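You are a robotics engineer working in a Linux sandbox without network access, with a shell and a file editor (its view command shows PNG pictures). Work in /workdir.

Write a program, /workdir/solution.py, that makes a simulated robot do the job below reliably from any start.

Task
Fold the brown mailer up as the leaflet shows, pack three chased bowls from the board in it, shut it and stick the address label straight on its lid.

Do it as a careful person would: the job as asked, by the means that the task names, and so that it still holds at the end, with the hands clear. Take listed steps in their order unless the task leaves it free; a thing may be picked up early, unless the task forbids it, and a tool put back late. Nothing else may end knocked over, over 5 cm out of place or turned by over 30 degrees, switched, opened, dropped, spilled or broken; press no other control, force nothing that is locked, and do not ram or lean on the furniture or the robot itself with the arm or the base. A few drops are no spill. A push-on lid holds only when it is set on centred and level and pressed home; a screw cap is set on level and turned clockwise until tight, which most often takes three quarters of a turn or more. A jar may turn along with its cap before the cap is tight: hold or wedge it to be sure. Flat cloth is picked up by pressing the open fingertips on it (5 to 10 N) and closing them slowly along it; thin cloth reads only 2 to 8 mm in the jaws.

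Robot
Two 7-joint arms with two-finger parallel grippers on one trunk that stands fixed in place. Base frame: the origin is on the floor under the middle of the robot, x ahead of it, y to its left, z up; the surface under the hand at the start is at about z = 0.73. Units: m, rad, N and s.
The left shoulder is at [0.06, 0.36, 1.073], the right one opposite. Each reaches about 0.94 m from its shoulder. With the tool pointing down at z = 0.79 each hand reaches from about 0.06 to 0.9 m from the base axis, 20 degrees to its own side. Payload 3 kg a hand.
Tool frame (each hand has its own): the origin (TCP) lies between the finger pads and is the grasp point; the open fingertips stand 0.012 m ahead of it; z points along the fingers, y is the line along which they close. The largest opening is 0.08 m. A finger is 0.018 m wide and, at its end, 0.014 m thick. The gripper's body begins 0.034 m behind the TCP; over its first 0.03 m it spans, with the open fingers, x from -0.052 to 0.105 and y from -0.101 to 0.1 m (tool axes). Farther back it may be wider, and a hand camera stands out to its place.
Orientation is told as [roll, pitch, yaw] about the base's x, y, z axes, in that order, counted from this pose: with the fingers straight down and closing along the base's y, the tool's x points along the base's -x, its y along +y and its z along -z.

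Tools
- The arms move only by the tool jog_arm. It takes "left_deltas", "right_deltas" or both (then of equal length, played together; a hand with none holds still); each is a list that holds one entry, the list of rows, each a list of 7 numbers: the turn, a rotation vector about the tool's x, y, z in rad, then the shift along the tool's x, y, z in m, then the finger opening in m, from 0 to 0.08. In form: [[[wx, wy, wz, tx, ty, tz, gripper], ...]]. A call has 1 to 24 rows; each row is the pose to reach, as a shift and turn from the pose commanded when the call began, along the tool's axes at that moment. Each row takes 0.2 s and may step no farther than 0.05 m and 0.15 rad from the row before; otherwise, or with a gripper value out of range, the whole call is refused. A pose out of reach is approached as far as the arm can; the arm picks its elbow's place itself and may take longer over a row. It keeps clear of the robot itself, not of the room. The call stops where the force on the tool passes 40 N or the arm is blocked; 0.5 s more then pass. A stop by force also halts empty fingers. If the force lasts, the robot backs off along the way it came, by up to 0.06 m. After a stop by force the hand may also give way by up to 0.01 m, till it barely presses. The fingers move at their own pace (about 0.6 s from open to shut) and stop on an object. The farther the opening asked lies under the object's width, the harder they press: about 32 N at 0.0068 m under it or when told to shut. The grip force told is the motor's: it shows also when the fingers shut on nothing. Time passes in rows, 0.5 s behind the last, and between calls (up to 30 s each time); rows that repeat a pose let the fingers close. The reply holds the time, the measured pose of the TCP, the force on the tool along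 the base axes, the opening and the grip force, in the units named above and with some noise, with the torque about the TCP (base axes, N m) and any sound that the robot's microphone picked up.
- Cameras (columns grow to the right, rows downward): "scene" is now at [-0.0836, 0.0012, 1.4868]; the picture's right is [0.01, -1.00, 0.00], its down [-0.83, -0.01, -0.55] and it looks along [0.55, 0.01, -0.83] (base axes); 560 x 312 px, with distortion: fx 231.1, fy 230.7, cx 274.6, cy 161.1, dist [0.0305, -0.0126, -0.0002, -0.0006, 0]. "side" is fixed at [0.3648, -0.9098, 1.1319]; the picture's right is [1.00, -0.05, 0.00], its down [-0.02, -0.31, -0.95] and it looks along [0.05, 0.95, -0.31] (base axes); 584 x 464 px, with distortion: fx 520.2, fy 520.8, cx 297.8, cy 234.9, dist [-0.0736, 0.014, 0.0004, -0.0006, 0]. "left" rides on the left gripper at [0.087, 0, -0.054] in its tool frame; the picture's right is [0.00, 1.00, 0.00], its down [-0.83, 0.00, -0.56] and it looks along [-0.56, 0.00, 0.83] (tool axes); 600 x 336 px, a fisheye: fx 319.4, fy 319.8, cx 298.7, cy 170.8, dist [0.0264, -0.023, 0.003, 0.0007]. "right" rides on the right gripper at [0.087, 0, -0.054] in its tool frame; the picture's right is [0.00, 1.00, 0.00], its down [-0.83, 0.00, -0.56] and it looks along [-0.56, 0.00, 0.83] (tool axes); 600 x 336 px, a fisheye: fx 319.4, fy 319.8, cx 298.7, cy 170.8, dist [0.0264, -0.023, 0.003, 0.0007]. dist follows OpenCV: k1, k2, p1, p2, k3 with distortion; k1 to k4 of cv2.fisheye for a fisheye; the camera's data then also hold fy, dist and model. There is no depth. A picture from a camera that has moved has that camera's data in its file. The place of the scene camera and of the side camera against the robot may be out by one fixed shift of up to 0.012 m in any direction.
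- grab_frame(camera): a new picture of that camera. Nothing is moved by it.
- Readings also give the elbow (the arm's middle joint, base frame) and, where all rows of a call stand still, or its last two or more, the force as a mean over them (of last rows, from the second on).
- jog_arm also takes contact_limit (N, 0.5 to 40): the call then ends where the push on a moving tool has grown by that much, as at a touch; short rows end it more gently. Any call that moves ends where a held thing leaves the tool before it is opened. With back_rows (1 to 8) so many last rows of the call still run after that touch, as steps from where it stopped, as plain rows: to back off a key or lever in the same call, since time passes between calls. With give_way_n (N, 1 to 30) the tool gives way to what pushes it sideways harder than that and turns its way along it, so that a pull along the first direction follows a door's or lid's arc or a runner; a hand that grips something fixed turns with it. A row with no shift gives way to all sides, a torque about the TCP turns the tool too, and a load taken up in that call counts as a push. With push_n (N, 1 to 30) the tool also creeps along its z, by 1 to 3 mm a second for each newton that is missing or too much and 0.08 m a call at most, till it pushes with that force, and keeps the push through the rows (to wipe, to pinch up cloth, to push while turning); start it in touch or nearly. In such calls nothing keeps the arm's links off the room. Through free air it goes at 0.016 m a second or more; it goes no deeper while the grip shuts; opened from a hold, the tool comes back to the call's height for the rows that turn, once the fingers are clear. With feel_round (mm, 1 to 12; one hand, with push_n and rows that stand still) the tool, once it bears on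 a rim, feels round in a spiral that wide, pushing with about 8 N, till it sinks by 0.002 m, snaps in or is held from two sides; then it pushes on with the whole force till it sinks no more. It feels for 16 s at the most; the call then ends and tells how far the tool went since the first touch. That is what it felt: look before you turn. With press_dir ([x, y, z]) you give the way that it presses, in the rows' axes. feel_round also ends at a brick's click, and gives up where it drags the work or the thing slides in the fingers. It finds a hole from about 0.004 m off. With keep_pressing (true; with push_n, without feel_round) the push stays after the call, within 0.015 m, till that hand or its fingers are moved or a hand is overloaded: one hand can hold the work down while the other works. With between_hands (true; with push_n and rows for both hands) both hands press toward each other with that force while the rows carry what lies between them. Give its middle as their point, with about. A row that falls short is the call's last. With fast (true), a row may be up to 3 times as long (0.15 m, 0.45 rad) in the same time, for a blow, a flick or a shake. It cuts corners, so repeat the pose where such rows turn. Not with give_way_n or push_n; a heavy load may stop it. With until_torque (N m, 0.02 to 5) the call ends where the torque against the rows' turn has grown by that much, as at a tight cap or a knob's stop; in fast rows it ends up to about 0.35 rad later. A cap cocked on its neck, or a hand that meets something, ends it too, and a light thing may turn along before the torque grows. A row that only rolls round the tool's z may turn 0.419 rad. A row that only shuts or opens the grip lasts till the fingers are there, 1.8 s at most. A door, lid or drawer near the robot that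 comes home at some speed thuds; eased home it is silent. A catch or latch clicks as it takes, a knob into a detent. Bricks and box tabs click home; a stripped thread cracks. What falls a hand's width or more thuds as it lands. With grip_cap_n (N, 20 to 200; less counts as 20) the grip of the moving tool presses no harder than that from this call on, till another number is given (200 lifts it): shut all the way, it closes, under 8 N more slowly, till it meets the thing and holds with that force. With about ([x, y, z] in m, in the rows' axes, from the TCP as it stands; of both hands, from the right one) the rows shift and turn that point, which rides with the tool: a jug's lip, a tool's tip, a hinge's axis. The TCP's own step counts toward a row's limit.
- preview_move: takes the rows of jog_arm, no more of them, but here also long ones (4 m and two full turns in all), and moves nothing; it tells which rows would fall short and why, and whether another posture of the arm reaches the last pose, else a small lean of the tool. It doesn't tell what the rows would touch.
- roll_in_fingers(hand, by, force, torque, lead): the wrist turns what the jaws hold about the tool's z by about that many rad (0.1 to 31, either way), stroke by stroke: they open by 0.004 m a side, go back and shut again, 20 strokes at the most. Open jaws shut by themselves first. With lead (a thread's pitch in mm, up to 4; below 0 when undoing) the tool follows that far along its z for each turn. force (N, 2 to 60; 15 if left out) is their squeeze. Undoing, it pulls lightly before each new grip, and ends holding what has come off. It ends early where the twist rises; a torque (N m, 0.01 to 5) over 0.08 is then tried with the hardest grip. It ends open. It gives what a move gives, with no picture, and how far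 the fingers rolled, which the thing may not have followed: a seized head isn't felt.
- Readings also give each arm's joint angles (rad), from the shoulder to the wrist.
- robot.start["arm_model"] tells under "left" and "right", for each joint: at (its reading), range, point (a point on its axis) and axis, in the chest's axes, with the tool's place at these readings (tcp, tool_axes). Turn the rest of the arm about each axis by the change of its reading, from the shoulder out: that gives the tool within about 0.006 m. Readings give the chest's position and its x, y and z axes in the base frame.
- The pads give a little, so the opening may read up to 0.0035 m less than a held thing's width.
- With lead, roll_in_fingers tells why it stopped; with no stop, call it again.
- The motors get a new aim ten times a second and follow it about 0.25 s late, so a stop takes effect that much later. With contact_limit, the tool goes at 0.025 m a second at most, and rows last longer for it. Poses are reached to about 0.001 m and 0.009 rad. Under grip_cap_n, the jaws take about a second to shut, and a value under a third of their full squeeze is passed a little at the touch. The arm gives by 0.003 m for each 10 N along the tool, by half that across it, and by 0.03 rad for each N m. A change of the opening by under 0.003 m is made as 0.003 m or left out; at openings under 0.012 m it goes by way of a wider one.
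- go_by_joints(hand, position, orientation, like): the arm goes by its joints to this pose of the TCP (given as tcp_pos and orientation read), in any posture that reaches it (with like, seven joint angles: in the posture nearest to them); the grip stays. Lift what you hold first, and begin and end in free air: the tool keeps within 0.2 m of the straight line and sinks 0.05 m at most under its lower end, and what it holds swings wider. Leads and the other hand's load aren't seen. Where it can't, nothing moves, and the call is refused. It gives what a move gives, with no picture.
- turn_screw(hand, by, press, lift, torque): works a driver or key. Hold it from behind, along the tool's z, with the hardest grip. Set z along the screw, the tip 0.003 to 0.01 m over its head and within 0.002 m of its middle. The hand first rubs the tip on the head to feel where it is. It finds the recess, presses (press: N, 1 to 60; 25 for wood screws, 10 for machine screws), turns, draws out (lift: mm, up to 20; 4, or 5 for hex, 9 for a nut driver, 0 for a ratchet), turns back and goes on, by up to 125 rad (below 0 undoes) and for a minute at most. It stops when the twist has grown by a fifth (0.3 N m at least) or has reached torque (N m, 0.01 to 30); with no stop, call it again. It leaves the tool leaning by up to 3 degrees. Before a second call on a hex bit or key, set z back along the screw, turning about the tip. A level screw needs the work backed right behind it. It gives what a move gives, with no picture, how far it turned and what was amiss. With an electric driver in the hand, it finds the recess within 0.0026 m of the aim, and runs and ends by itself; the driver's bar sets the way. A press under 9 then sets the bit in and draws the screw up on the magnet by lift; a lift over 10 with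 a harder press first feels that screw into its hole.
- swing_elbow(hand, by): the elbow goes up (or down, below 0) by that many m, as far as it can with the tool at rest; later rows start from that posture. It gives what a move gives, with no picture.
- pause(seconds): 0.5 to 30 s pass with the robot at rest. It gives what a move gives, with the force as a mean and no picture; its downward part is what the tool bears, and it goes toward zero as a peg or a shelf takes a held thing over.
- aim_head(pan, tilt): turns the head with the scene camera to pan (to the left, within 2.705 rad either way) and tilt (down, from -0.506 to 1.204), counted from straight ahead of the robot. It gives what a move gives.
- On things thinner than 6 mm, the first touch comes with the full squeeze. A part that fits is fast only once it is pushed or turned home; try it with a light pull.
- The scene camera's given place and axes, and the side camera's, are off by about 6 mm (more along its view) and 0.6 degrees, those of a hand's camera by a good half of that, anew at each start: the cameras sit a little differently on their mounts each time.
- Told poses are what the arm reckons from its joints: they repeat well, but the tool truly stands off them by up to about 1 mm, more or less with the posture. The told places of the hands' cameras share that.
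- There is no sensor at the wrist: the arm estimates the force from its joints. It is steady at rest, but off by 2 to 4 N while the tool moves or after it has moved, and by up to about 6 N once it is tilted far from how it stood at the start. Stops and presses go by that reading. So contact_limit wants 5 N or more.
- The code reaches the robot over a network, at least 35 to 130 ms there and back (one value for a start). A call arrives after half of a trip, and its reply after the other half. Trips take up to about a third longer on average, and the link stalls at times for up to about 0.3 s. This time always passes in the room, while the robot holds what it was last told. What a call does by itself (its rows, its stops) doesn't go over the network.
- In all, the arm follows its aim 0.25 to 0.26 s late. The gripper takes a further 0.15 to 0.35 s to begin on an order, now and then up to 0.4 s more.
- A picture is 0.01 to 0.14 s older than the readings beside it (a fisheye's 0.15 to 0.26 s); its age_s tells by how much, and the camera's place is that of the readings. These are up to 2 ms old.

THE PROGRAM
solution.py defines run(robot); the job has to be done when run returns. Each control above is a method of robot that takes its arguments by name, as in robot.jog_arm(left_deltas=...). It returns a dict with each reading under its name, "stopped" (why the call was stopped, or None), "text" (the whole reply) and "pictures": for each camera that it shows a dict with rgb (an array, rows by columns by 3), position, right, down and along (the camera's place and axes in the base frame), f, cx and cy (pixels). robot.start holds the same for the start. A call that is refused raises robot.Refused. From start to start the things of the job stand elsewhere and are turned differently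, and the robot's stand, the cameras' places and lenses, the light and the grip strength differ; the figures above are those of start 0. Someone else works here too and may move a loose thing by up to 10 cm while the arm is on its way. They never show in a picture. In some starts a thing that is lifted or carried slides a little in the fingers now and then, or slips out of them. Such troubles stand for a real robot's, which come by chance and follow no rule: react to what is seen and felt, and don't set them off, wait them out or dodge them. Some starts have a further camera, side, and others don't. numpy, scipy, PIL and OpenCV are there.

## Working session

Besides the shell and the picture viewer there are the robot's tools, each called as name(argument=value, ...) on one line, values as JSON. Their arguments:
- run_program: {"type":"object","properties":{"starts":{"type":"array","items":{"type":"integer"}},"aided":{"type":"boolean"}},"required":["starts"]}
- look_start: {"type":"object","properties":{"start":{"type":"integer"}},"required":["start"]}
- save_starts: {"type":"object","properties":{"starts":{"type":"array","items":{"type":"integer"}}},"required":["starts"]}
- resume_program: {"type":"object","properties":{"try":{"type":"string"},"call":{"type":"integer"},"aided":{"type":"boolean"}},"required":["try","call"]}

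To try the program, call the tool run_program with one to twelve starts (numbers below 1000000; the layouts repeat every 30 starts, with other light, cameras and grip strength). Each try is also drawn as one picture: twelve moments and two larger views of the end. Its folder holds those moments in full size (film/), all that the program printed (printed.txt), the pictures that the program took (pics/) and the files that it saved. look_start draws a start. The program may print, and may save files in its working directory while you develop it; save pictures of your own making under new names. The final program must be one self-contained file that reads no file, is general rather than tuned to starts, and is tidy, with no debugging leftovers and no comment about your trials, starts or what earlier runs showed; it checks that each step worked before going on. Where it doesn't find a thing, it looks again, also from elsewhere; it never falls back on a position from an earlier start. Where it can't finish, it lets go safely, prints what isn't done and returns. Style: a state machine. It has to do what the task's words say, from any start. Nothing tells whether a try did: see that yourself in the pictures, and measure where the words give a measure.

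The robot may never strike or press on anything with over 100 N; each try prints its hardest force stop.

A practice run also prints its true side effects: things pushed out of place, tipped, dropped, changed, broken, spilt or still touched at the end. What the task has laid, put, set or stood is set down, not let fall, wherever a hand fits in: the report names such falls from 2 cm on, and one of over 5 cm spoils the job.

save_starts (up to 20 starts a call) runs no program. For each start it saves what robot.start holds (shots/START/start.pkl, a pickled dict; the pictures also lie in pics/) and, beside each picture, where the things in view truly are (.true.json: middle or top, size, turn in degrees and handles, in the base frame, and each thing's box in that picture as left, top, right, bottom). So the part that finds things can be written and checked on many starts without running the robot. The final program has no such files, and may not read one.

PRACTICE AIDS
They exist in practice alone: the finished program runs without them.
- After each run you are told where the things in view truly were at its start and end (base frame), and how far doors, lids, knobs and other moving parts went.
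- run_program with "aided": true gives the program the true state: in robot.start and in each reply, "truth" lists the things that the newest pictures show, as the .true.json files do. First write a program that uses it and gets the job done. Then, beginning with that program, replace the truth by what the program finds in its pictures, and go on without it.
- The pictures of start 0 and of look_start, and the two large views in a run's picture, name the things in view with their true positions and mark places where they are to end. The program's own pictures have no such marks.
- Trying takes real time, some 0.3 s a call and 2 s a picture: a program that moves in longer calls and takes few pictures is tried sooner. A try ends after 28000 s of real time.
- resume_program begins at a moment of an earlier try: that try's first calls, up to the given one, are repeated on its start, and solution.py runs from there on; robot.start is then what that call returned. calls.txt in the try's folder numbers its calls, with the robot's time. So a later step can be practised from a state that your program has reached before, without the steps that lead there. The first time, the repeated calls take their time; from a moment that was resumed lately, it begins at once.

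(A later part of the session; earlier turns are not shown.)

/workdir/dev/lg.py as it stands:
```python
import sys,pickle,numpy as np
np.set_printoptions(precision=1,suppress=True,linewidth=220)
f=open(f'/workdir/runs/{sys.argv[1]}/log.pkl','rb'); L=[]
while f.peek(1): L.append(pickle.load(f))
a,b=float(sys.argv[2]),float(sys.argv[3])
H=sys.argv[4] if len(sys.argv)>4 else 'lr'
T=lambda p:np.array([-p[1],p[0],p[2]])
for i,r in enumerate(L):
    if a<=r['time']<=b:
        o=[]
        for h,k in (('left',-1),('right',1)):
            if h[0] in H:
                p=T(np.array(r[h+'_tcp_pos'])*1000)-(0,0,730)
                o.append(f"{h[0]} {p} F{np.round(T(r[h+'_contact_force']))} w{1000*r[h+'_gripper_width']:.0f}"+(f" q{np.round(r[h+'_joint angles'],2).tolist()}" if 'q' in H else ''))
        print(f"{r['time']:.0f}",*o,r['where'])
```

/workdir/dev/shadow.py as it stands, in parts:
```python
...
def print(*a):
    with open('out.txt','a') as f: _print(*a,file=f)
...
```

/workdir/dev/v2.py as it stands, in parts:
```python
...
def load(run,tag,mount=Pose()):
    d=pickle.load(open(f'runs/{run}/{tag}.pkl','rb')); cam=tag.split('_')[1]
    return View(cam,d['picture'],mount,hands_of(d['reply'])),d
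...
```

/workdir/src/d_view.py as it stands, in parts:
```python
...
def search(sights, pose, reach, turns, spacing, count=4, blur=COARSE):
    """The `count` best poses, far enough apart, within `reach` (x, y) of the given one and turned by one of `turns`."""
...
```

```bash
cd /workdir; cat src/a_geo.py; cat src/d_layout.py; cat dev/res; cat dev/mk3; cat dev/final; cat dev/x14.py
```

```text
"""Folds a roll-end mailer, packs three bowls in it, shuts it and labels it.

Lengths are in mm and angles in degrees, except where the robot's own calls are made.
The mailer's frame has its origin on the table under the middle of the base, X toward
the right side wall, Y toward the lid and Z up.
"""
import copy
import re
from collections import namedtuple

import cv2
import numpy as np
from scipy import ndimage, optimize
from scipy.spatial.transform import Rotation

LEFT, RIGHT = -1, 1
HAND = {LEFT: "left", RIGHT: "right"}
EX, EY, EZ = np.eye(3)


def vec(*values):
    return np.array(values, float)


def sin(angle):
    return np.sin(np.radians(angle))


def cos(angle):
    return np.cos(np.radians(angle))


def turn(axis, angle):
    return Rotation.from_rotvec(np.radians(angle) * np.asarray(axis, float)).as_matrix()


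def wrap(angle):
    return (angle + 180) % 360 - 180


def steps(first, last, size):
    """Evenly spaced values after `first` up to `last`, at most `size` apart."""
    return np.linspace(first, last, int(np.ceil(abs(last - first) / size - 1e-9)) + 1)[1:]


class Pose:
    """A rigid placement; `a @ b` chains two, `a(points)` places points."""

    def __init__(self, p=(0, 0, 0), R=np.eye(3)):
        self.p, self.R = np.array(p, float), R

    def __matmul__(self, other):
        return Pose(self(other.p), self.R @ other.R)

    def __call__(self, points):
        return np.asarray(points, float) @ self.R.T + self.p

    def inverse(self):
        return Pose(-self.R.T @ self.p, self.R.T)

    def shifted(self, *shift):
        return Pose(self.p + shift, self.R)


def yaw_of(pose):
    return np.degrees(np.arctan2(pose.R[1, 0], pose.R[0, 0]))


def hinge(point, axis, angle):
    R = turn(axis, angle)
    return Pose(point - R @ np.asarray(point, float), R)


# ---------------------------------------------------------------- the hand

TIP = 11.7                      # how far the fingertips stand ahead of the TCP
DOWN = np.diag([1.0, -1.0, -1.0])


def attitude(side, heading, lean=0.0, toward=0.0):
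    """Axes of a hand that points down with its camera toward `heading` and whose wrist
    then leans toward `toward`. Headings count from outward (0) to backward (90)."""
    if side == LEFT:
        heading, toward = 180 - heading, 180 - toward
    return turn((-sin(toward), cos(toward), 0), lean) @ turn(EZ, heading) @ DOWN


def place(point, R, on_tool=(0, 0, TIP)):
    """The tool pose with axes R that brings the tool's point `on_tool` to `point`."""
    return Pose(np.asarray(point, float) - R @ np.asarray(on_tool, float), R)


def hand_boxes(opening):
    """The gripper as boxes (low corner, high corner) in its tool frame, fingertips first."""
    half = opening / 2
    boxes = []
    for reach, top, end in ((14, -9, TIP), (19, -19, -9), (26, -34, -19)):
        boxes += [((-9, half, top), (9, half + reach, end)), ((-9, -half - reach, top), (9, -half, end))]
    boxes += [((-20, -102, -70), (20, 102, -34)), ((-26, -102, -108), (26, 102, -70)),
              ((-52, -16, -80), (-20, 16, -36)), ((20, -7, -85), (80, 7, -58)),
              ((70, -20, -85), (108, 20, -41)), ((-42, -42, -270), (42, 42, -108))]
    return np.array(boxes, float)


# ---------------------------------------------------------------- the blank

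CARD = 3.0
MID = CARD / 2                  # the creases lie in the middle of the card
HALF_DEPTH, HALF_WIDTH = 59.0, 103.2
FRONT_HEIGHT, WALL_HEIGHT = 52.5, 53.2
WALL_TOP, INNER_HEIGHT = 6.7, 51.4
LID_DEPTH, TUCK_DEPTH = 114.4, 47.4
EAR_X, WING_X, WING_DEPTH = 100.0, 92.0, 44.0
LID_Y = HALF_DEPTH + WALL_HEIGHT
TUCK_Y = LID_Y + LID_DEPTH


def blank():
    """Panels of the flat blank: name -> (parent, point on its crease, crease axis, outline)."""
    def mirrored(half):
        return half + [(-x, y) for x, y in half[::-1]]

    def arc(x, y, radius, first, last, count):
        return [(x + radius * cos(a), y + radius * sin(a)) for a in np.linspace(first, last, count)]

    edge, end = -HALF_DEPTH - FRONT_HEIGHT, TUCK_Y + TUCK_DEPTH
    panels = {
        "base": (None, (0, 0), EX, mirrored([(HALF_WIDTH, -HALF_DEPTH), (HALF_WIDTH, HALF_DEPTH)])),
        "front": ("base", (0, -HALF_DEPTH), -EX,
                  mirrored(arc(0, edge, 10, 80, 0, 5) + [(EAR_X, edge), (EAR_X, -HALF_DEPTH)])),
        "back": ("base", (0, HALF_DEPTH), EX, mirrored([(EAR_X, HALF_DEPTH), (EAR_X, LID_Y)])),
        "lid": ("back", (0, LID_Y), EX, mirrored([(WING_X, LID_Y), (WING_X, TUCK_Y)])),
        "tuck": ("lid", (0, TUCK_Y), EX, mirrored([(88, TUCK_Y)] + arc(68, end - 20, 20, 0, 90, 6))),
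    }
    top_x = HALF_WIDTH + WALL_HEIGHT
    inner_x = top_x + WALL_TOP
    end_x = inner_x + INNER_HEIGHT
    ear = [(EAR_X, 62), (155, 62), (155, 95), (132, 109), (EAR_X, 110)]
    wing = [(WING_X, 114), (107, 120), (120, 131), (130, 146), (136, 164), (136, 204), (WING_X, 220)]
    inner = [(inner_x, -56.5), (end_x, -53.5), (end_x, -42), (end_x + 3, -42), (end_x + 3, -20), (end_x, -20)]
    inner += [(x, -y) for x, y in inner[::-1]]
    for side, name in HAND.items():
        def add(part, parent, x, outline):
            panels[f"{name} {part}"] = (parent, (side * x, 0), -side * EY, [(side * u, v) for u, v in outline])

        add("front ear", "front", EAR_X, [(x, -y) for x, y in ear])
        add("back ear", "back", EAR_X, ear)
        add("wing", "lid", WING_X, wing)
        add("outer", "base", HALF_WIDTH, [(HALF_WIDTH, -60.5), (top_x, -60.5), (top_x, 60.5), (HALF_WIDTH, 60.5)])
        add("top", f"{name} outer", top_x, [(top_x, -58), (inner_x, -58), (inner_x, 58), (top_x, 58)])
        add("inner", f"{name} top", inner_x, inner)
    return {name: (parent, vec(*point, MID), axis, np.array([(x, y, MID) for x, y in outline]))
            for name, (parent, point, axis, outline) in panels.items()}


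PANELS = blank()


def fold(angles):
    """For each panel, the pose that takes it from the flat blank to these crease angles."""
    poses = {}
    for name, (parent, point, axis, _) in PANELS.items():
        poses[name] = poses[parent] @ hinge(point, axis, angles.get(name, 0.0)) if parent else Pose()
    return poses


def part(side, name):
    return f"{HAND[side]} {name}"


# ---------------------------------------------------------------- what stands where

BOARD, FEEDER = vec(70, 150), vec(60, 59)       # half sizes
LABEL, LABEL_HEIGHT = vec(30, 40), 75.0
FEEDER_BEHIND_LABEL = 43.0
BOWL_RADIUS, BOWL_HEIGHT, BOARD_HEIGHT = 27.0, 22.0, 10.0
ROBOT_FRONT = 185.0             # the robot's platform ends short of this
TABLE_ROOM = 440.0              # the table is clear this far from its front edge


def flat(x, y, yaw=0.0, z=0.0):
    return Pose((x, y, z), turn(EZ, yaw))


def along(outline, spacing):
    """Points along a closed outline, with the direction of the outline at each."""
    points, directions = [], []
    for a, b in zip(outline, np.roll(outline, -1, 0)):
        length = np.linalg.norm(b - a)
        if length > 0.5:
            count = max(round(length / spacing), 1)
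            points += [a + (b - a) * (n + 0.5) / count for n in range(count)]
            directions += [(b - a) / length] * count
    return np.array(points), np.array(directions)


def rectangle(half):
    return np.array([(x * half[0], y * half[1], 0) for x, y in ((-1, -1), (1, -1), (1, 1), (-1, 1))])


def distance_to(pose, half, points):
    """How far the points lie outside a rectangle, seen from above; below zero inside."""
    beyond = np.abs(pose.inverse()(points)[..., :2]) - half
    return np.linalg.norm(np.maximum(beyond, 0), axis=-1) + np.minimum(beyond.max(-1), 0)


class Layout:
    """What is known of the mailer and of the things around it, in the working frame."""

    def __init__(self):
        self.box, self.angles = flat(0, 520), {name: 0.0 for name in PANELS}
        self.board = self.label = self.feeder = self.edge = None
        self.loose, self.packed = [], []    # the bowls' rims: outside the mailer, and inside it in its frame

    def is_inside(self, bowl):
        return distance_to(self.box, (HALF_WIDTH, HALF_DEPTH), bowl) < -10

    def obstacles(self):
        bowls = [(flat(*bowl[:2]), vec(BOWL_RADIUS, BOWL_RADIUS)) for bowl in self.loose]
        return [(self.board, BOARD), (self.feeder, FEEDER), (self.label, LABEL), *bowls]

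    def free_span(self, near, far):
        """From where to where the table is clear, from left to right, between these depths."""
        points = np.vstack([pose(along(rectangle(half), 10)[0]) for pose, half in self.obstacles()])
        x = points[:, 0] + np.sign(points[:, 0]) * 0.8 * np.abs(points[:, 1] - np.clip(points[:, 1], near, far))
        return x[x < 0].max(), x[x > 0].min()

    def free_way(self, goal):
        """Places of the flat blank on its way to `goal` that keep it off the other things."""
        rim = np.vstack([along(panel[3], 20)[0] for panel in PANELS.values()])
        pivot, first = vec(0, 40, 0), yaw_of(self.box)
        farthest = max(self.box(rim)[:, 1].max(), self.edge + TABLE_ROOM)

        def way(bulge):
            shares = np.linspace(0, 1, 13)[1:]
            return [Pose(self.box(pivot) + s * (goal(pivot) - self.box(pivot)) + 4 * s * (1 - s) * bulge,
                         turn(EZ, first + s * wrap(yaw_of(goal) - first))) @ Pose(-pivot) for s in shares]

        def cost(bulge):
            points = np.array([pose(rim) for pose in way(bulge)])
            gaps = [distance_to(pose, half, points).min(1) for pose, half in self.obstacles()]
            gaps += [points[..., 1].min(1) - max(ROBOT_FRONT, self.edge - 70), farthest - points[..., 1].max(1)]
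            return np.sum(np.maximum(18 - np.array(gaps), 0) ** 2) + 0.1 * np.linalg.norm(bulge)

        return way(min((vec(x, y, 0) for x in range(-75, 76, 25) for y in range(-50, 76, 25)), key=cost))
#!/usr/bin/env python3
"""res RUN TIME extra.py|first[:last] -> builds solution.py to resume at the last call up to TIME"""
import sys,pickle,glob,os,subprocess,numpy as np,re
os.chdir('/workdir'); RUN,T=sys.argv[1],float(sys.argv[2])
f=open(f'runs/{RUN}/log.pkl','rb'); L=[]
while f.peek(1): L.append(pickle.load(f))
i=max(i for i,r in enumerate(L) if r['time']<=T+0.5); r=L[i]
nxt=L[min(i+1,len(L)-1)]
S=nxt.get('job') if len(sys.argv)>4 else r.get('job')
P=lambda p:(np.array(p[0]).tolist(),np.array(p[1]).tolist())
if not S:
    exec(open('dev/dry0.py').read()); n=int(RUN.split('start')[1])%30; fk_=Fake(n,0,False); TT={t['name']:t for t in fk_.start['truth']}
    D=[pickle.load(open(p,'rb')) for p in sorted(glob.glob(f'runs/{RUN}/p*.pkl'))]; k=max(k for k,d in enumerate(D) if d['reply']['time']<=T+0.5); d=D[k]
    out=open(f'runs/{RUN}/out.txt').read(); m=[m for m in re.finditer(r'<\d+ t(\d+)> M=(\S+),(\S+),(\S+)',out) if float(m[1])<=T+1][-1]
    Q=lambda p:(p.p.tolist(),p.R.tolist())
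    S=dict(box=Q(flat(*map(float,m.groups()[1:]))),angles={a:float(b) for a,b in d['expected'][2].items()},edge=float(re.search(r'edge (\d+)',out)[1]),board=Q(flat(*tpose(TT['board']).p[:2],yaw_of(tpose(TT['board'])),10)),label=Q(tpose(TT['address label'])),
      loose=[(tpose(t).p+(0,0,11)).tolist() for t in fk_.start['truth'] if 'bowl' in t['name']],packed=[],mounts={c:P(next(e['mount'] for e in D[7:] if c in e['picture'].get('camera',c) and e['picture']['f']==fk_.start['pictures'][c]['f'])) if 0 else P(pickle.load(open(sorted(glob.glob(f'runs/{RUN}/p*_{c}.pkl'))[4],'rb'))['mount']) for c in('left','right')},redness={a:float(b) for a,b in d['redness'].items()},holding=[],latched=[])
S['aim']={k:P(a) for k,a in nxt['aim'].items()}
calls=[l.split() for l in open(f'runs/{RUN}/calls.txt')]; call=max(int(c[0]) for c in calls if c[0].isdigit() and float(c[1])<=r['time']+0.06)
x=sys.argv[3]
subprocess.run(['dev/mk3']+[x]*x.endswith('.py'))
with open('solution.py','a') as f:
    f.write(f'\nSTATE={S!r}\n')
    if not x.endswith('.py'): f.write(f'def run(robot): go_on(resumed(robot),{x.replace(":",",")})\n')
print("try",RUN,'call',call,'t',r['time'],r['where'])
#!/bin/bash
cd /workdir; cat src/a_geo.py src/b_arms.py src/c_moves.py src/d_layout.py src/d_view.py src/d_scene.py dev/dev2.py dev/shadow.py src/e_job.py $(for f in "$@"; do echo dev/$f; done) > solution.py; python3 -c "import ast;ast.parse(open('solution.py').read())"
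#!/bin/bash
cd /workdir; cat src/a_geo.py src/b_arms.py src/c_moves.py src/d_layout.py src/d_view.py src/d_scene.py src/e_job.py > solution.py; python3 -c "import ast;ast.parse(open('solution.py').read())"
def run(robot):
    job=resumed(robot); A=job.arms; self=job
    def tell(tag):
        T=truth(job,'scene'); T.update(truth(job,'side') if 'side' in robot.start['pictures'] else {})
        h=A[LEFT]; print(tag,f'tip={job.box.inverse()(h.pose((0,0,TIP)))} F={h.force} w={h.width:.1f}',{k:T.get(k,{}).get('now') for k in ('tuck','lid','back','left wing')},T.get('box',{}).get('tilt'))
    def pinched(first, last, size):
        return [self.box @ tuck_pinch(angle) for angle in steps(first, last, size)]
    tell('begin')
    self.hold_wall(RIGHT)
    pose = self.box @ tuck_pinch(0)
    self.travel(LEFT, pose.shifted(0, 0, 60))
    self.go({LEFT: [40, pose]}, 15)
    self.arms.seize(LEFT, "tuck flap", 1, 11); tell('seized')
    self.work({LEFT: pinched(0, 62, 4)}); tell('62')
    self.wait(3)
    self.work({LEFT: pinched(62, 31, 6)}); tell('31')
    self.arms.grip(LEFT, 30); tell('open')
    self.go({LEFT: [self.arms[LEFT].aim @ Pose((0, 0, -45))]}); tell('retreat')
    start, end = self.box @ tuck_push(18), self.box @ tuck_push(125)
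    self.go({LEFT: [start.shifted(0, 0, 35), start]}); tell('start')
    for a in range(18,125,18):
        self.work({LEFT: [self.box @ tuck_push(angle) for angle in steps(a, min(a+18,125), 6)]}, 6); tell(a+18)
```

```bash
cd /workdir; ls runs | tail -15; dev/o 107_start55 170 | sed -n 1,200p | cut -c1-190 | head -120; cat dev/lg2.py | head -40
```

```text
105_start31
106_start31
107_start50
107_start53
107_start54
107_start55
107_start56
107_start58
107_start59
107_start60
107_start61
107_start64
107_start66
107_start78
108_start66
find the things, attempt 1
   stock M=[ -9.4 497.3] y-23 edge 364 mailer e-0,0,0 board e-1,-2,0  label e-1,-0,0 [-1.5  0.5 -5.6] [ 2.8 -0.  -2.7]
   <9 t36> M=-10,497,-23 d=-0,-0,-0 e=-1,-0,0 q1.5
lift the front wall, attempt 1
   <11 t60> M=13,452,-0 d=-4,1,-0 e=-0,0,-0 q1.5
   <12 t97> M=24,455,-0 d=11,3,0 e=-0,0,-0 q1.3 F=89(88) LFE=0(0) RFE=0(0)
crease the front wall, attempt 1
   <13 t103> M=17,498,-0 d=0,-2,-0 e=-0,0,-0 q1.5
   <15 t139> M=15,500,-0 d=-1,2,-0 e=-1,-0,1 q1.4 F=93(93) LFE=-31(-31) RFE=-32(-31)
start the back crease, attempt 1
   <17 t187> M=17,466,0 d=1,2,0 e=-1,0,0 q1.4 F=89(89) B=23
lift the back wall, attempt 1
   <19 t227> M=15,470,3 d=-2,4,3 e=-1,0,-0 q1.4 B=48
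crease the back wall, attempt 1
   <21 t270> M=15,468,2 d=0,-2,-1 e=-1,0,0 q1.2 F=89 B=86
fold the left ears in, attempt 1
   <22 t288> M=20,499,0 d=0,-1,0 e=-1,1,0 q1.2 RBE=0(-14)
   <23 t330> M=21,500,0 d=0,1,-0 e=-0,1,0 q1.3 F=90(89) B=81(80) LFE=83(83) LBE=76 RBE=0(-14)
raise the left side, attempt 1
   <24 t361> M=22,498,1 d=1,-1,1 e=1,0,-0 q1.1 F=90(89) B=77(78) LO=44 RBE=0(-10)
roll the left side in, attempt 1
   <25 t371> M=21,499,1 d=-0,0,0 e=0,1,0 q1.0 B=77(78) RBE=0(-10)
   <26 t383> M=22,498,1 d=0,-1,0 e=1,1,0 q1.1 LBE=76(86) LO=41 RBE=0(-10)
   !! stopped in row 5 (left hand): the held thing left the tool; the commanded pose is now the measured one t=425 press_tabs_home:12<fold_side:10
   !! stopped in row 7 (left hand): the held thing left the tool; the commanded pose is now the measured one t=448 press_tabs_home:12<fold_side:10
   !! stopped in row 8 (left hand): the held thing left the tool; the commanded pose is now the measured one t=466 press_tabs_home:12<fold_side:10
   <28 t490> M=21,498,1 d=-1,0,-0 e=-0,-0,0 q1.2 F=93 B=91 LO=89(90) LT=54(70) LI=54(109)
roll the left side in, attempt 2
   <29 t506> M=-18,499,-0 d=-38,-1,-0 e=-38,0,-0 q0.6 RBE=0(-10)
   <30 t515> M=-19,499,0 d=-1,-0,1 e=-38,-0,0 q0.6 B=97(85) RBE=0(-10)
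Trouble: the tuck flap is not in the fingers
   <32 t529> M=36,514,-10 d=55,15,-10 e=-0,0,0 q0.9 F=94(92) B=88 L=0(25) LO=46 LI=54(63) RFE=-32(-26)
roll the left side in, attempt 3
   <34 t549> M=13,499,1 d=-8,-1,1 e=-0,0,-0 q1.0 L=0(25) LBE=90(78) LI=54(63) RFE=-32(-26)
   <35 t563> M=20,500,0 d=-1,-0,0 e=-0,1,0 q1.0 B=88(80) L=0(25) RFE=-32(-26) RBE=0(-14)
   <36 t572> M=21,502,2 d=1,2,2 e=-0,-0,-0 q1.0 B=82(80) L=0(24) RFE=-32(-26) RBE=0(-14)
Trouble: the tuck flap is not in the fingers
   <38 t585> M=21,502,2 d=0,0,0 e=-0,0,-0 q1.0 F=94 B=82 L=0(24) LBE=90(77) LO=46(47) LI=54(63) RFE=-32(-26)
Not done: roll the left side in; fold the right ears in; raise the right side; roll the right side in; pack the bowls; fold the tuck flap; fold the left wing; fold the ri
import sys,pickle,numpy as np
np.set_printoptions(precision=2,suppress=True,linewidth=200)
f=open(f'/workdir/runs/{sys.argv[1]}/log.pkl','rb'); h=sys.argv[4]
while f.peek(1):
    r=pickle.load(f)
    if float(sys.argv[2])<=r['time']<=float(sys.argv[3]):
        print(f"{r['time']:.1f}",np.array(r[h+'_tcp_pos'])*1000-(0,0,730),np.degrees(r[h+'_orientation']).round(1),f"w{r[h+'_gripper_width']*1000:.1f} g{r[h+'_finger_force']}",r[h+'_contact_force'],r[h+'_wrist_torque'],np.array(r[h+'_joint angles']),r['where'].split('<')[0])
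```

```bash
cd /workdir; python3 dev/lg.py 107_start55 383 490 l | cut -c1-170; python3 dev/lg.py 107_start55 383 490 r | cut -c1-170 | awk 'NR%6==1'
```

```text
383 l [-138.6  388.5  247.1] F[ 2. -0. -2.] w0 look:4<fold_side:7
386 l [-212.2  487.   133.2] F[ 1. -0. -1.] w0 roll_side:18<fold_side:9
388 l [-211.8  486.9   64.1] F[ 1.  2. -2.] w56 roll_side:19<fold_side:9
393 l [-93.5 490.1  96.7] F[-2.  1. -3.] w56 roll_side:24<fold_side:9
395 l [-77.  490.9  68. ] F[-1. -2.  3.] w56 roll_side:24<fold_side:9
398 l [-76.9 490.9  67.6] F[-1. -1.  2.] w56 roll_side:25<fold_side:9
400 l [-62.  491.4  51.6] F[-2.  2.  1.] w42 roll_side:26<fold_side:9
402 l [-61.9 491.   24.3] F[ 2.  1. -2.] w42 roll_side:27<fold_side:9
403 l [-68.5 491.2  23.6] F[ 0.  0. -2.] w28 roll_side:29<fold_side:9
404 l [-68.5 491.3  23.7] F[-0.  1. -3.] w28 roll_side:30<fold_side:9
406 l [-72.1 491.6  24.6] F[ 4.  2. -3.] w23 roll_side:29<fold_side:9
407 l [-72.2 491.6  24.6] F[ 3.  2. -3.] w22 roll_side:30<fold_side:9
408 l [-76.  491.4  25.5] F[ 5.  0. -1.] w15 roll_side:29<fold_side:9
409 l [-76.7 491.4  25.7] F[5. 2. 1.] w14 roll_side:30<fold_side:9
411 l [-77.8 491.2  25.5] F[1. 2. 1.] w9 roll_side:31<fold_side:9
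412 l [-76.7 491.3  25.5] F[ 6.  3. -4.] w16 press_tabs_home:9<fold_side:10
413 l [-76.7 491.3  25.5] F[ 6.  3. -4.] w16 press_tabs_home:10<fold_side:10
414 l [-77.8 491.2  25.4] F[ 1.  2. -0.] w11 press_tabs_home:11<fold_side:10
416 l [-77.8 490.8  23.9] F[3. 1. 8.] w10 press_tabs_home:12<fold_side:10
417 l [-77.8 490.9  23.8] F[ 1. -3. 20.] w11 press_tabs_home:13<fold_side:10
418 l [-77.8 491.   23.8] F[ 1. -3. 20.] w11 press_tabs_home:14<fold_side:10
420 l [-78.  490.3  24.2] F[ 6.  4. -2.] w10 press_tabs_home:15<fold_side:10
421 l [-77.7 490.3  24.3] F[ 3.  3. -2.] w15 press_tabs_home:9<fold_side:10
422 l [-78.9 490.7  25.2] F[ 5.  4. -3.] w15 press_tabs_home:10<fold_side:10
423 l [-78.6 490.   25.2] F[ 4.  3. -2.] w11 press_tabs_home:11<fold_side:10
425 l [-79.  490.1  24.1] F[ 1.  1. -2.] w9 press_tabs_home:12<fold_side:10
426 l [-79.  490.3  24.3] F[ 1.  1. -3.] w9 press_tabs_home:12<fold_side:10
432 l [-77.3 492.6  24. ] F[-2.  1.  5.] w10 press_tabs_home:12<fold_side:10
433 l [-77.2 492.7  23.8] F[-3. -2. 16.] w10 press_tabs_home:13<fold_side:10
435 l [-77.1 492.7  23.8] F[-3. -2. 16.] w10 press_tabs_home:14<fold_side:10
436 l [-77.6 490.9  23.9] F[ 2.  2. -5.] w10 press_tabs_home:15<fold_side:10
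438 l [-78.6 490.8  24.1] F[ 1.  1. -4.] w15 press_tabs_home:9<fold_side:10
438 l [-78.4 490.9  25.3] F[ 0.  2. -5.] w15 press_tabs_home:10<fold_side:10
440 l [-77.4 490.8  25.3] F[ 2.  2. -4.] w10 press_tabs_home:11<fold_side:10
445 l [-78.  491.8  24. ] F[0. 2. 6.] w13 press_tabs_home:12<fold_side:10
448 l [-77.8 491.3  24.1] F[ 2.  1. -2.] w13 press_tabs_home:12<fold_side:10
449 l [-77.5 491.3  24. ] F[ 2. -0. -1.] w10 press_tabs_home:12<fold_side:10
451 l [-77.5 491.9  23.9] F[ 0. -2.  9.] w10 press_tabs_home:12<fold_side:10
452 l [-77.5 492.   23.8] F[-1. -6. 18.] w10 press_tabs_home:13<fold_side:10
453 l [-77.5 492.   23.8] F[-1. -6. 18.] w10 press_tabs_home:14<fold_side:10
455 l [-77.5 490.6  24.4] F[ 4.  0. -4.] w10 press_tabs_home:15<fold_side:10
456 l [-77.9 490.5  24.4] F[ 2.  0. -2.] w15 press_tabs_home:9<fold_side:10
457 l [-77.9 490.6  26. ] F[ 2.  1. -2.] w15 press_tabs_home:10<fold_side:10
458 l [-77.8 490.4  26. ] F[ 2.  1. -2.] w10 press_tabs_home:11<fold_side:10
463 l [-78.3 491.2  23.9] F[-2. -2.  9.] w13 press_tabs_home:12<fold_side:10
466 l [-77.9 491.   24. ] F[ 3.  1. -2.] w10 press_tabs_home:12<fold_side:10
467 l [-78.  491.2  24. ] F[ 4.  1. -2.] w10 press_tabs_home:12<fold_side:10
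468 l [-78.1 491.4  23.9] F[-1. -1.  5.] w10 press_tabs_home:12<fold_side:10
470 l [-78.  491.6  23.8] F[-1. -4. 16.] w10 press_tabs_home:13<fold_side:10
471 l [-78.  491.6  23.8] F[-1. -4. 16.] w10 press_tabs_home:14<fold_side:10
472 l [-78.  490.8  24. ] F[ 3.  1. -4.] w10 press_tabs_home:15<fold_side:10
474 l [-78.2 490.3  24.1] F[ 0.  0. -3.] w70 press_tabs_home:18<fold_side:10
476 l [-78.6 490.  111.3] F[ 2.  1. -2.] w70 press_tabs_home:21<fold_side:10
477 l [-78.5 491.  111.6] F[ 1.  1. -2.] w70 let_go:1<fold_side:15
478 l [-78.6 491.  111.6] F[ 1.  1. -1.] w70 let_go:2<fold_side:15
479 l [-78.5 491.2 111.5] F[ 1.  1. -3.] w70 let_go:4<fold_side:15
480 l [-78.5 490.7 111.6] F[-0.  1. -2.] w70 fold_side:16<succeeds:2
482 l [-78.5 490.9 111.6] F[ 1.  1. -3.] w70 rest:2<look:3
483 l [-78.6 491.1 111.6] F[ 1.  1. -3.] w70 rest:2<look:3
485 l [-78.5 491.  111.6] F[ 1.  0. -3.] w70 rest:2<look:3
486 l [-78.5 491.  111.7] F[ 0. -1. -2.] w70 rest:2<look:3
488 l [-138.3  388.   247. ] F[ 2.  0. -3.] w70 rest:2<look:3
490 l [-138.2  388.1  247.1] F[ 2.  1. -4.] w70 look:4<succeeds:2
383 r [ 55.5 549.  203.6] F[0. 1. 8.] w3 look:4<fold_side:7
400 r [ 55.6 548.8 203.5] F[-0.  0.  8.] w3 roll_side:26<fold_side:9
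408 r [ 54.6 548.7 203.2] F[-2.  0.  6.] w3 roll_side:29<fold_side:9
416 r [ 54.3 547.9 203.2] F[-3. -1.  5.] w3 press_tabs_home:12<fold_side:10
423 r [ 53.9 548.1 203.5] F[-5. -1.  6.] w3 press_tabs_home:11<fold_side:10
436 r [ 55.1 548.3 202.9] F[-4. -1.  6.] w3 press_tabs_home:15<fold_side:10
449 r [ 55.1 548.9 203. ] F[-2. -1.  6.] w3 press_tabs_home:12<fold_side:10
457 r [ 54.8 548.6 203. ] F[-2. -1.  4.] w3 press_tabs_home:10<fold_side:10
470 r [ 54.8 548.  202.9] F[-4. -0.  5.] w3 press_tabs_home:13<fold_side:10
478 r [ 55.  548.4 202.9] F[-2. -0. -1.] w30 let_go:2<fold_side:15
486 r [182.1 387.4 246.7] F[-1.  1. -1.] w30 rest:2<look:3
```

```bash
cd /workdir; cat dev/shadow.py; cat dev/dev2.py; cat dev/tr.py; ls runs/107_start55 | head -80 | tr '\n' ' '
```

```text
# ---- dev: vision with the truth beside it
_print=print
def print(*a):
    with open('out.txt','a') as f: _print(*a,file=f)
def tpose(t):
    p=TO_TABLE(1000*np.array(t['centre'])); return flat(p[0],p[1],t.get('yaw',-90)+90,p[2])
def err(a,b):
    d=b.inverse()@a; return f'{d.p[0]:.0f},{d.p[1]:.0f},{yaw_of(d):.0f}'
def abbr(k): return ''.join(w[0] for w in k.split()).upper()
class Scene(Scene):
    n=0; truth={}; bowls=[]; card_redness={}
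    def view(s,c):
        g=s.arms.robot.grab_frame(camera=c); s.n+=1
        for t in g.get('truth') or []: s.truth[t['name']]=(s.arms.reply['time'],t)
        s.bowls=[tpose(t).p for t in g.get('truth') or [] if 'bowl' in t['name']] or s.bowls
        pickle.dump({'picture':g['pictures'][c],'truth':g.get('truth'),'reply':{k:v for k,v in s.arms.reply.items() if k not in('pictures','truth')},'expected':(s.box.p,s.box.R,dict(s.angles)),'mount':(s.mounts[c].p,s.mounts[c].R),'redness':s.card_redness,'where':where()},open(f'p{s.n:02d}_{c}.pkl','wb'))
        return View(c,g['pictures'][c],s.mounts[c],s.arms.hands.values())
    def fresh(s,name):
        t,x=s.truth.get(name,(-9,None)); return x if t==s.arms.reply['time'] else None
    def take_stock(s,*a):
        try: super().take_stock(*a)
        finally: print('   stock',f'M={s.box.p[:2]} y{yaw_of(s.box):.0f} edge',s.edge and round(s.edge),*[f'{n[-6:]} e{err(p,tpose(s.truth[n][1]))}' for n,p in (('brown mailer',s.box),('board',s.board),('address label',s.label)) if p and n in s.truth],*[s.mounts[c].p for c in HAND.values()])
    def follow(s,views,creases):
        old=s.box; super().follow(views,creases); names=[n for c in creases for n in (c[:1] if isinstance(c,tuple) else (c,))]
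        T={TN[k[13:]]:s.fresh(k)['now'] for k in s.truth if k.startswith('brown mailer ') and s.fresh(k) and 'now' in s.fresh(k)}; M=s.fresh('brown mailer')
        print(f'   <{s.n} t{s.arms.reply["time"]:.0f}> M={s.box.p[0]:.0f},{s.box.p[1]:.0f},{yaw_of(s.box):.0f} d={err(s.box,old)}',f'e={err(s.box,tpose(M))}' if M else '',f'q{clearness(s.sights(views,s.angles),s.box):.1f}',
              *[f'{abbr(k)}={s.angles[k]:.0f}'+(f'({T[k]:.0f})' if k in T else '') for k in s.angles if k in names or abs(T.get(k,s.angles[k])-s.angles[k])>6])
    def find_loose_bowls(s,v):
        super().find_loose_bowls(v); print(f'   <{s.n}> loose',*[f'{b[0]:.0f},{b[1]:.0f}'+(f'(e{min(np.linalg.norm((b-t)[:2]) for t in s.bowls):.0f})' if s.bowls else '') for b in s.loose])
    def find_packed_bowls(s,v):
        super().find_packed_bowls(v); print('   packed',*[f'{b[0]:.0f},{b[1]:.0f}' for b in s.packed])
    def find_label(s,views,near,reach):
        p=super().find_label(views,near,reach); t=s.fresh('address label')
        print(f'   <{s.n}> label',p and err(p,near),p and t and f"e={p.p-tpose(t).p} y{yaw_of(p)-yaw_of(tpose(t)):.0f} t{t['tilt']}"); return p

# ---- dev helpers
import pickle
np.set_printoptions(precision=1,suppress=True,linewidth=200)
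def short(n): return ''.join(w[0] for w in n[13:].split()).upper() if 'lid'!=n[13:] else 'LID'
TN={'front wall':'front','back wall':'back','lid':'lid','tuck flap':'tuck'}
for _s in HAND.values():
    TN.update({f'{_s} front ear':f'{_s} front ear',f'{_s} back ear':f'{_s} back ear',f'{_s} outer wall':f'{_s} outer',f'{_s} wall top':f'{_s} top',f'{_s} inner wall':f'{_s} inner',f'{_s} lid wing':f'{_s} wing'})
PRESET={}; LOG=[]
def reach(side,T):
    d=T.inverse()((side*360,60,343))+(0,0,207); return np.hypot(np.hypot(d[0],d[1])-88,d[2])
START=[None]
def fk(h,q,S=None):
    S=S or START[0]
    m=S['arm_model'][h]; R=np.eye(3); t=np.array(S['chest position'],float); P=[];A=[]
    for p,a,q0,qq in zip(m['point'],m['axis'],m['at'],q):
        p=np.array(p);a=np.array(a)/np.linalg.norm(a); P.append(R@p+t); A.append(R@a)
        r=Rotation.from_rotvec(a*(qq-q0)).as_matrix(); t=t+R@(p-r@p); R=R@r
    return np.array(P),np.array(A),R@np.array(m['tcp'])+t,R@np.array(m['tool_axes']).T
def caps(h,q):
    P,A,tcp,R=fk(h,q); W=P[5]; f=-A[4] if A[4]@(W-P[3])<0 else A[4]; n=A[5]*(-1 if h=='left' else 1); z=R[:,2]
    c7=tcp-0.207*z
    return {'fork':(W+.085*n,W+.085*n-.13*f,.043),'fore':(W-.26*f,W-.17*f+.03*n,.055),'l6':(W-.01*n,W+.04*n,.048),'l6b':(W,c7,.045),'l7':(c7-.04*z,c7+.09*z,.045),'body':(tcp-.07*z-.075*R[:,1],tcp-.07*z+.075*R[:,1],.03),'elbow':(P[3]-.06*A[3],P[3]+.06*A[3],.06)}
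def segd(a,b,c,d):
    s=np.linspace(0,1,12)[:,None]; p=a+s*(b-a); u=d-c; t=np.clip((p-c)@u/(u@u),0,1)[:,None]; return np.linalg.norm(p-c-t*u,axis=1).min()
def gap(ql,qr):
    L,R=caps('left',ql),caps('right',qr)
    return min((round(1000*(segd(a,b,c,d)-r-s)),i,j) for i,(a,b,r) in L.items() for j,(c,d,s) in R.items())
DRY=False
import sys
def where():
    f=sys._getframe(); o=[]
    while f:
        if isinstance(f.f_locals.get('self'),Job) and f.f_code.co_name not in('run','<lambda>','carry_out'): o.append(f'{f.f_code.co_name}:{f.f_lineno-f.f_code.co_firstlineno}'); job=f.f_locals['self']
        f=f.f_back
    return '<'.join(o[:2])
def snapshot():
    f=sys._getframe()
    while f:
        j=f.f_locals.get('self')
        if isinstance(j,Job) and hasattr(j,'labelled'):
            s=j.scene; P=lambda p:p and (p.p.tolist(),p.R.tolist())
            return dict(box=P(s.box),angles={k:float(v) for k,v in s.angles.items()},edge=s.edge and float(s.edge),board=P(s.board),label=P(s.label),loose=[b.tolist() for b in s.loose],packed=[b.tolist() for b in s.packed],mounts={c:P(m) for c,m in s.mounts.items()},redness={c:float(v) for c,v in s.card_redness.items()},holding=list(j.holding),berth=P(j.berth),latched=list(j.latched))
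        f=f.f_back
def resumed(robot):
    job=Job(robot); s=job.scene; S=STATE; P=lambda p:Pose(p[0],np.array(p[1]))
    s.box=P(S['box']); s.angles.update(S['angles']); s.edge=S['edge']; s.board=P(S['board']); s.set_label(P(S['label'])); s.loose=[np.array(b) for b in S['loose']]; s.packed=[np.array(b) for b in S['packed']]
    s.mounts.update({c:P(m) for c,m in S['mounts'].items()}); s.card_redness=S['redness']; job.holding=set(S['holding']); job.berth=P(S.get('berth') or S['box']); job.latched=set(S['latched'])
    for k,h in job.arms.hands.items():
        if robot.start[h.name+'_finger_force']>5: h.opening=0.0
        h.grips=k in job.holding
        a=P(S['aim'][k])
        if np.linalg.norm(a.p-h.pose.p)<15: h.aim=a
    return job
def go_on(job,first,last=99):
    S=job.states()[first:last]; job.states=lambda:S; job.run()
def truth(job,*cams):
    T={t['name']:t for c in cams or ('scene',) for t in job.arms.robot.grab_frame(camera=c)['truth']}
    return {('box' if n=='brown mailer' else TN.get(n[13:],n)):t for n,t in T.items()}
Arms0=Arms
class Arms(Arms0):
    def __init__(s,robot):
        START[0]=robot.start; s.reply=robot.start; super().__init__(robot)
    def read(s,r):
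        super().read(r); s.reply=r
        if DRY: return r
        LOG.append({**{k:v for k,v in r.items() if k not in ('pictures','truth')},'where':where(),'aim':{k:(s[k].aim.p,s[k].aim.R) for k in HAND},'job':snapshot()}); pickle.dump(LOG[-1],open('log.pkl','ab'))
        g=gap(r['left_joint angles'],r['right_joint angles'])
        if g[0]<15: print('   gap',g,f"t={r['time']:.0f}",where())
        for l in s.reply['text'].split('\n'):
            if l and not l.startswith(('time','left_','right_','chest','head','left joints allow','right joints allow','stops so far')): print('   !!',l[:130],f"t={r['time']:.0f}",where())
        return r
    def sh(s,tag,*sides):
        o=f'[{tag}] t={s.reply["time"]:.0f}'
        for k in sides:
            h=s[k]; o+=f' {h.name[0]} tip={h.pose((0,0,TIP))} e={h.pose.p-h.aim.p} F={h.force} w={h.width:.1f}'
        print(o)
import sys,pickle,glob,re
def angles(run):
    for p in sorted(glob.glob(f'/workdir/runs/{run}/p*.pkl')):
        d=pickle.load(open(p,'rb'))
        yield p.split('/')[-1][:-4],d['reply']['time'],d['where'],{t['name'][13:]:t['now'] for t in d['truth'] or [] if t['name'].startswith('brown mailer ') and 'now' in t}
if __name__=='__main__':
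    run,a,b=sys.argv[1],float(sys.argv[2]),float(sys.argv[3])
    for n,t,w,T in angles(run):
        if a<=t<=b: print(n,round(t),w,' '.join(''.join(x[0] for x in k.split()).upper()+f'={v}' for k,v in T.items() if abs(v)>3))
calls.txt film film.png log.pkl out.txt p01_scene.pkl p02_left.pkl p03_right.pkl p04_left.pkl p05_right.pkl p06_left.pkl p07_right.pkl p08_right.pkl p09_left.pkl p10_right.pkl p11_left.pkl p12_left.pkl p13_left.pkl p14_right.pkl p15_left.pkl p16_right.pkl p17_left.pkl p18_right.pkl p19_left.pkl p20_right.pkl p21_left.pkl p22_left.pkl p23_left.pkl p24_left.pkl p25_left.pkl p26_left.pkl p27_right.pkl p28_left.pkl p29_left.pkl p30_left.pkl p31_right.pkl p32_left.pkl p33_right.pkl p34_left.pkl p35_left.pkl p36_left.pkl p37_right.pkl p38_left.pkl pics printed.txt solution.py 
```

```bash
cd /workdir; python3 dev/tr.py 107_start55 360 530; python3 dev/show.py 107_start55 p26_left p27_right p28_left p29_left; ls runs/107_start55/film; cat dev/show.py
```

```text
p24_left 361 look:4<succeeds:2 RFE=-31.1 FW=89.0 RBE=-9.8 BW=77.8 LFE=85.0
p25_left 371 fold_side:5<succeeds:2 RFE=-31.1 FW=92.3 RBE=-9.8 BW=77.8
p26_left 383 look:4<fold_side:7 L=3.3 BW=89.9 RBE=-9.8 FW=92.3 LBE=85.7
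p27_right 490 look:4<succeeds:2 RFE=-30.9 LWT=69.5 LFE=89.6 LIW=108.9 LOW=89.8 LBE=89.6
p28_left 490 look:4<succeeds:2 RFE=-30.9 LWT=69.5 LFE=89.6 LIW=108.9 LOW=89.8 LBE=89.6
p29_left 506 look:4<hold_front:10 RFE=-30.8 FW=89.3 RBE=-10.0 BW=85.6 LFE=86.2
p30_left 515 fold_side:5<succeeds:2 RFE=-30.8 FW=92.3 RBE=-10.0 BW=85.4
p31_right 529 look:4<succeeds:2 RFE=-25.7 L=25.3 FW=92.2 LIW=63.3 LWT=53.1
p32_left 529 look:4<succeeds:2 RFE=-25.7 L=25.3 FW=92.2 LIW=63.3 LWT=53.1
p26_left {'tuck flap': 0.1, 'lid': 3.3, 'right lid wing': 0.7, 'left lid wing': 0.4, 'back wall': 89.9, 'right back ear': -9.8, 'front wall': 92.3, 'left inner wall': 1.3, 'left back ear': 85.7, 'right outer wall': 0.4}
p27_right {'left lid wing': 0.4, 'right lid wing': 0.7, 'right front ear': -30.9, 'left wall top': 69.5, 'tuck flap': 0.1, 'left front ear': 89.6, 'left inner wall': 108.9, 'left outer wall': 89.8, 'lid': 1.3, 'left back ear': 89.6}
p28_left {'left lid wing': 0.4, 'right lid wing': 0.7, 'right front ear': -30.9, 'left wall top': 69.5, 'tuck flap': 0.1, 'left front ear': 89.6, 'left inner wall': 108.9, 'left outer wall': 89.8, 'lid': 1.3, 'left back ear': 89.6}
p29_left {'right front ear': -30.8, 'front wall': 89.3, 'right outer wall': 0.3, 'right wall top': 0.0, 'right inner wall': -0.0, 'right back ear': -10.0, 'back wall': 85.6, 'right lid wing': 0.7, 'lid': 1.1, 'left front ear': 86.2}
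00_0s.png
01_34s.png
02_63s.png
03_87s.png
04_114s.png
05_146s.png
06_194s.png
07_248s.png
08_311s.png
09_393s.png
10_488s.png
11_585s.png
import sys,pickle,numpy as np,cv2
run=sys.argv[1]; ims=[]
for t in sys.argv[2:]:
    d=pickle.load(open(f'/workdir/runs/{run}/{t}.pkl','rb')); im=np.array(d['picture']['rgb'])
    im=(255*(im/255.)**0.7).astype(np.uint8)
    im=cv2.resize(im,(600,336)); cv2.putText(im,t,(4,14),0,.5,(255,255,0),1); ims.append(im)
    tr={x['name'][13:]:x['now'] for x in d['truth'] or [] if 'now' in x}; print(t,tr)
if len(ims)%2: ims.append(ims[0]*0)
cv2.imwrite('/workdir/v/s.png',np.vstack([np.hstack(ims[i:i+2]) for i in range(0,len(ims),2)])[...,::-1])
```

View /workdir/v/s.png

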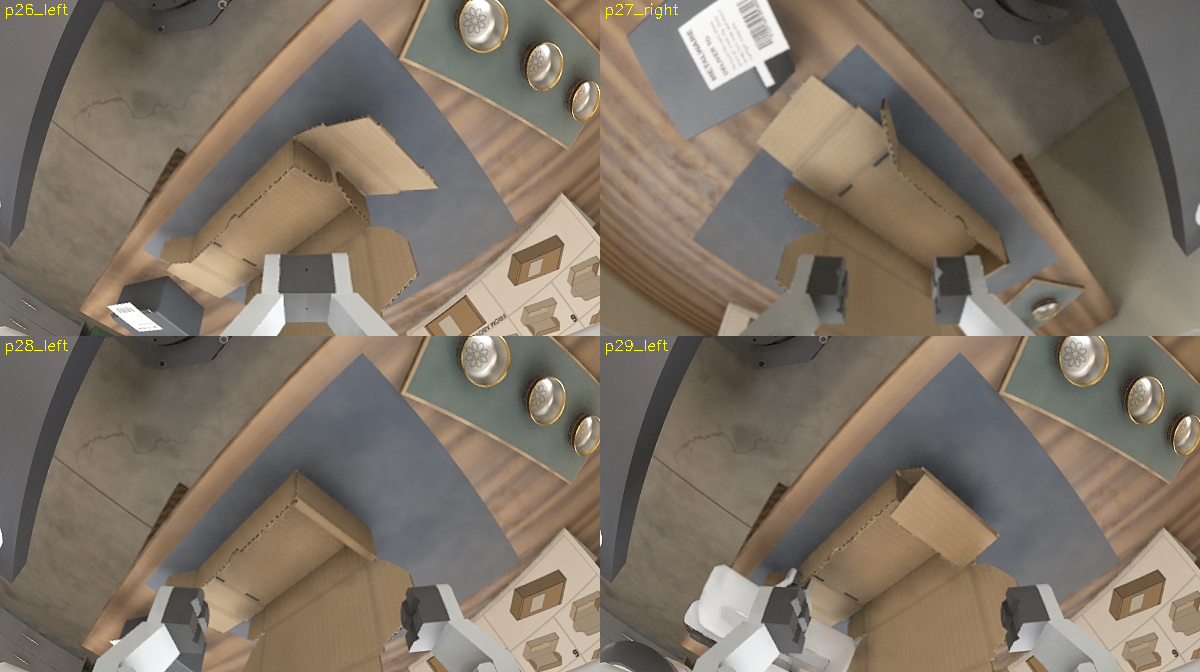

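```bash
cd /workdir; cat > dev/lat.py <<'E'
import sys,pickle,glob,re,numpy as np
for d in sorted(sum([glob.glob(f'/workdir/runs/{p}*') for p in sys.argv[1:]],[])):
    try: f=open(d+'/log.pkl','rb')
    except: continue
    L=[]
    while f.peek(1): L.append(pickle.load(f))
    groups=[];cur=None
    for r in L:
        w=r['where']
        if w.startswith(('roll_side','press_tabs')):
            if cur is None: cur=[];groups.append(cur)
            cur.append(r)
        else: cur=None
    o=[]
    for g in groups:
        P=[r for r in g if r['where'].startswith('press_tabs')]
        if not P: continue
        side='left' if abs(P[0]['left_tcp_pos'][2]-0.755)<0.01 else 'right'
        n=sum(r['where'].startswith('press_tabs_home:14') for r in g)
        cl=[(r['where'].split('<')[0].replace('press_tabs_home','p').replace('roll_side','r'),sum(l.count('click') for l in re.findall('heard:.*',r['text']))) for r in g if re.search('heard:.*click',r['text'])]
        sq=[r for r in g if r['where'].startswith('roll_side')][-1]
        pr=[r for r in g if r['where'].startswith('press_tabs_home:14')]
        o.append(f"{side[0]} n{n} {cl} w{sq[side+'_gripper_width']*1000:.1f} g{sq[side+'_finger_force']:.0f} F"+','.join(f"{r[side+'_contact_force'][2]:.0f}" for r in pr))
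    print(d.split('/')[-1],' | '.join(o))
E
python3 dev/lat.py 09 10
```

```text
090_start20 
091_start20 
092_start20 
093_start20 
094_start20 
095_start20 
096_start20 
097_start20 l n0 [] w29.8 g19 F
098_start20 l n0 [] w9.2 g23 F
099_start20 
100_start20 
101_start20 
102_start20 
103_start20 
104_start31 l n4 [] w9.2 g32 F24,20,20,19 | l n4 [] w9.2 g32 F22,16,20,20 | l n4 [] w9.2 g32 F20,21,21,19
104_start33 l n2 [('p:12', 2)] w9.1 g40 F22,18 | r n1 [('p:12', 2)] w9.1 g39 F17
104_start34 l n1 [('r:31', 2)] w9.4 g39 F17 | r n2 [('p:12', 2)] w9.1 g39 F20,19
104_start36 
104_start40 l n2 [('p:12', 2)] w9.2 g43 F21,16 | r n2 [('p:12', 2)] w9.2 g44 F16,17
104_start41 l n1 [('p:12', 2)] w9.3 g28 F17 | r n1 [('p:12', 2)] w9.3 g28 F16
104_start42 l n1 [('p:12', 2)] w9.2 g38 F17 | r n2 [('p:12', 2)] w9.2 g38 F23,18
104_start43 l n2 [('p:12', 2)] w9.2 g30 F22,17 | r n1 [('p:12', 2)] w9.2 g30 F19
104_start44 l n2 [('p:12', 2)] w9.2 g31 F22,19 | r n1 [('p:11', 2)] w9.3 g31 F19
104_start46 l n1 [('p:12', 2)] w9.3 g22 F20 | r n1 [('p:12', 2)] w9.3 g22 F16
104_start48 l n1 [('p:12', 2)] w9.1 g43 F19 | l n0 [] w9.4 g43 F | l n0 [] w9.4 g42 F
104_start49 l n2 [('p:12', 2)] w9.2 g29 F22,18 | r n1 [('p:12', 2)] w9.2 g29 F18
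105_start31 
106_start31 l n2 [('p:12', 2)] w9.2 g32 F21,16
107_start50 l n1 [('p:11', 2)] w9.4 g26 F17 | r n1 [('p:12', 2)] w9.4 g27 F19
107_start53 l n2 [('p:12', 2)] w9.2 g42 F22,20 | r n1 [('p:11', 2)] w9.2 g42 F17
107_start54 l n2 [('p:12', 2)] w9.1 g43 F25,16 | r n1 [('p:12', 2)] w9.2 g43 F19
107_start55 l n4 [] w9.2 g27 F20,16,18,16
107_start56 l n2 [('p:12', 2)] w9.1 g36 F21,21 | r n1 [('r:29', 2)] w9.5 g36 F16
107_start58 l n1 [('p:12', 2)] w9.2 g21 F16 | r n1 [('p:11', 2)] w9.2 g21 F20
107_start59 l n1 [('p:12', 2)] w9.3 g37 F18 | r n2 [('p:12', 2)] w9.3 g37 F22,16
107_start60 l n1 [('p:12', 2)] w9.1 g36 F20 | r n1 [('p:12', 2)] w9.4 g36 F20
107_start61 l n1 [('p:12', 2)] w9.1 g38 F12 | r n1 [('p:12', 2)] w9.1 g38 F19
107_start64 l n1 [('r:31', 2)] w9.3 g30 F19 | r n1 [('p:11', 2)] w9.3 g30 F17
107_start66 l n1 [('p:12', 2)] w9.2 g22 F17 | r n1 [('p:12', 2)] w9.3 g21 F16
107_start78 l n2 [('p:12', 2)] w9.2 g30 F22,18 | r n1 [('p:12', 2)] w9.4 g30 F18
108_start66 
```

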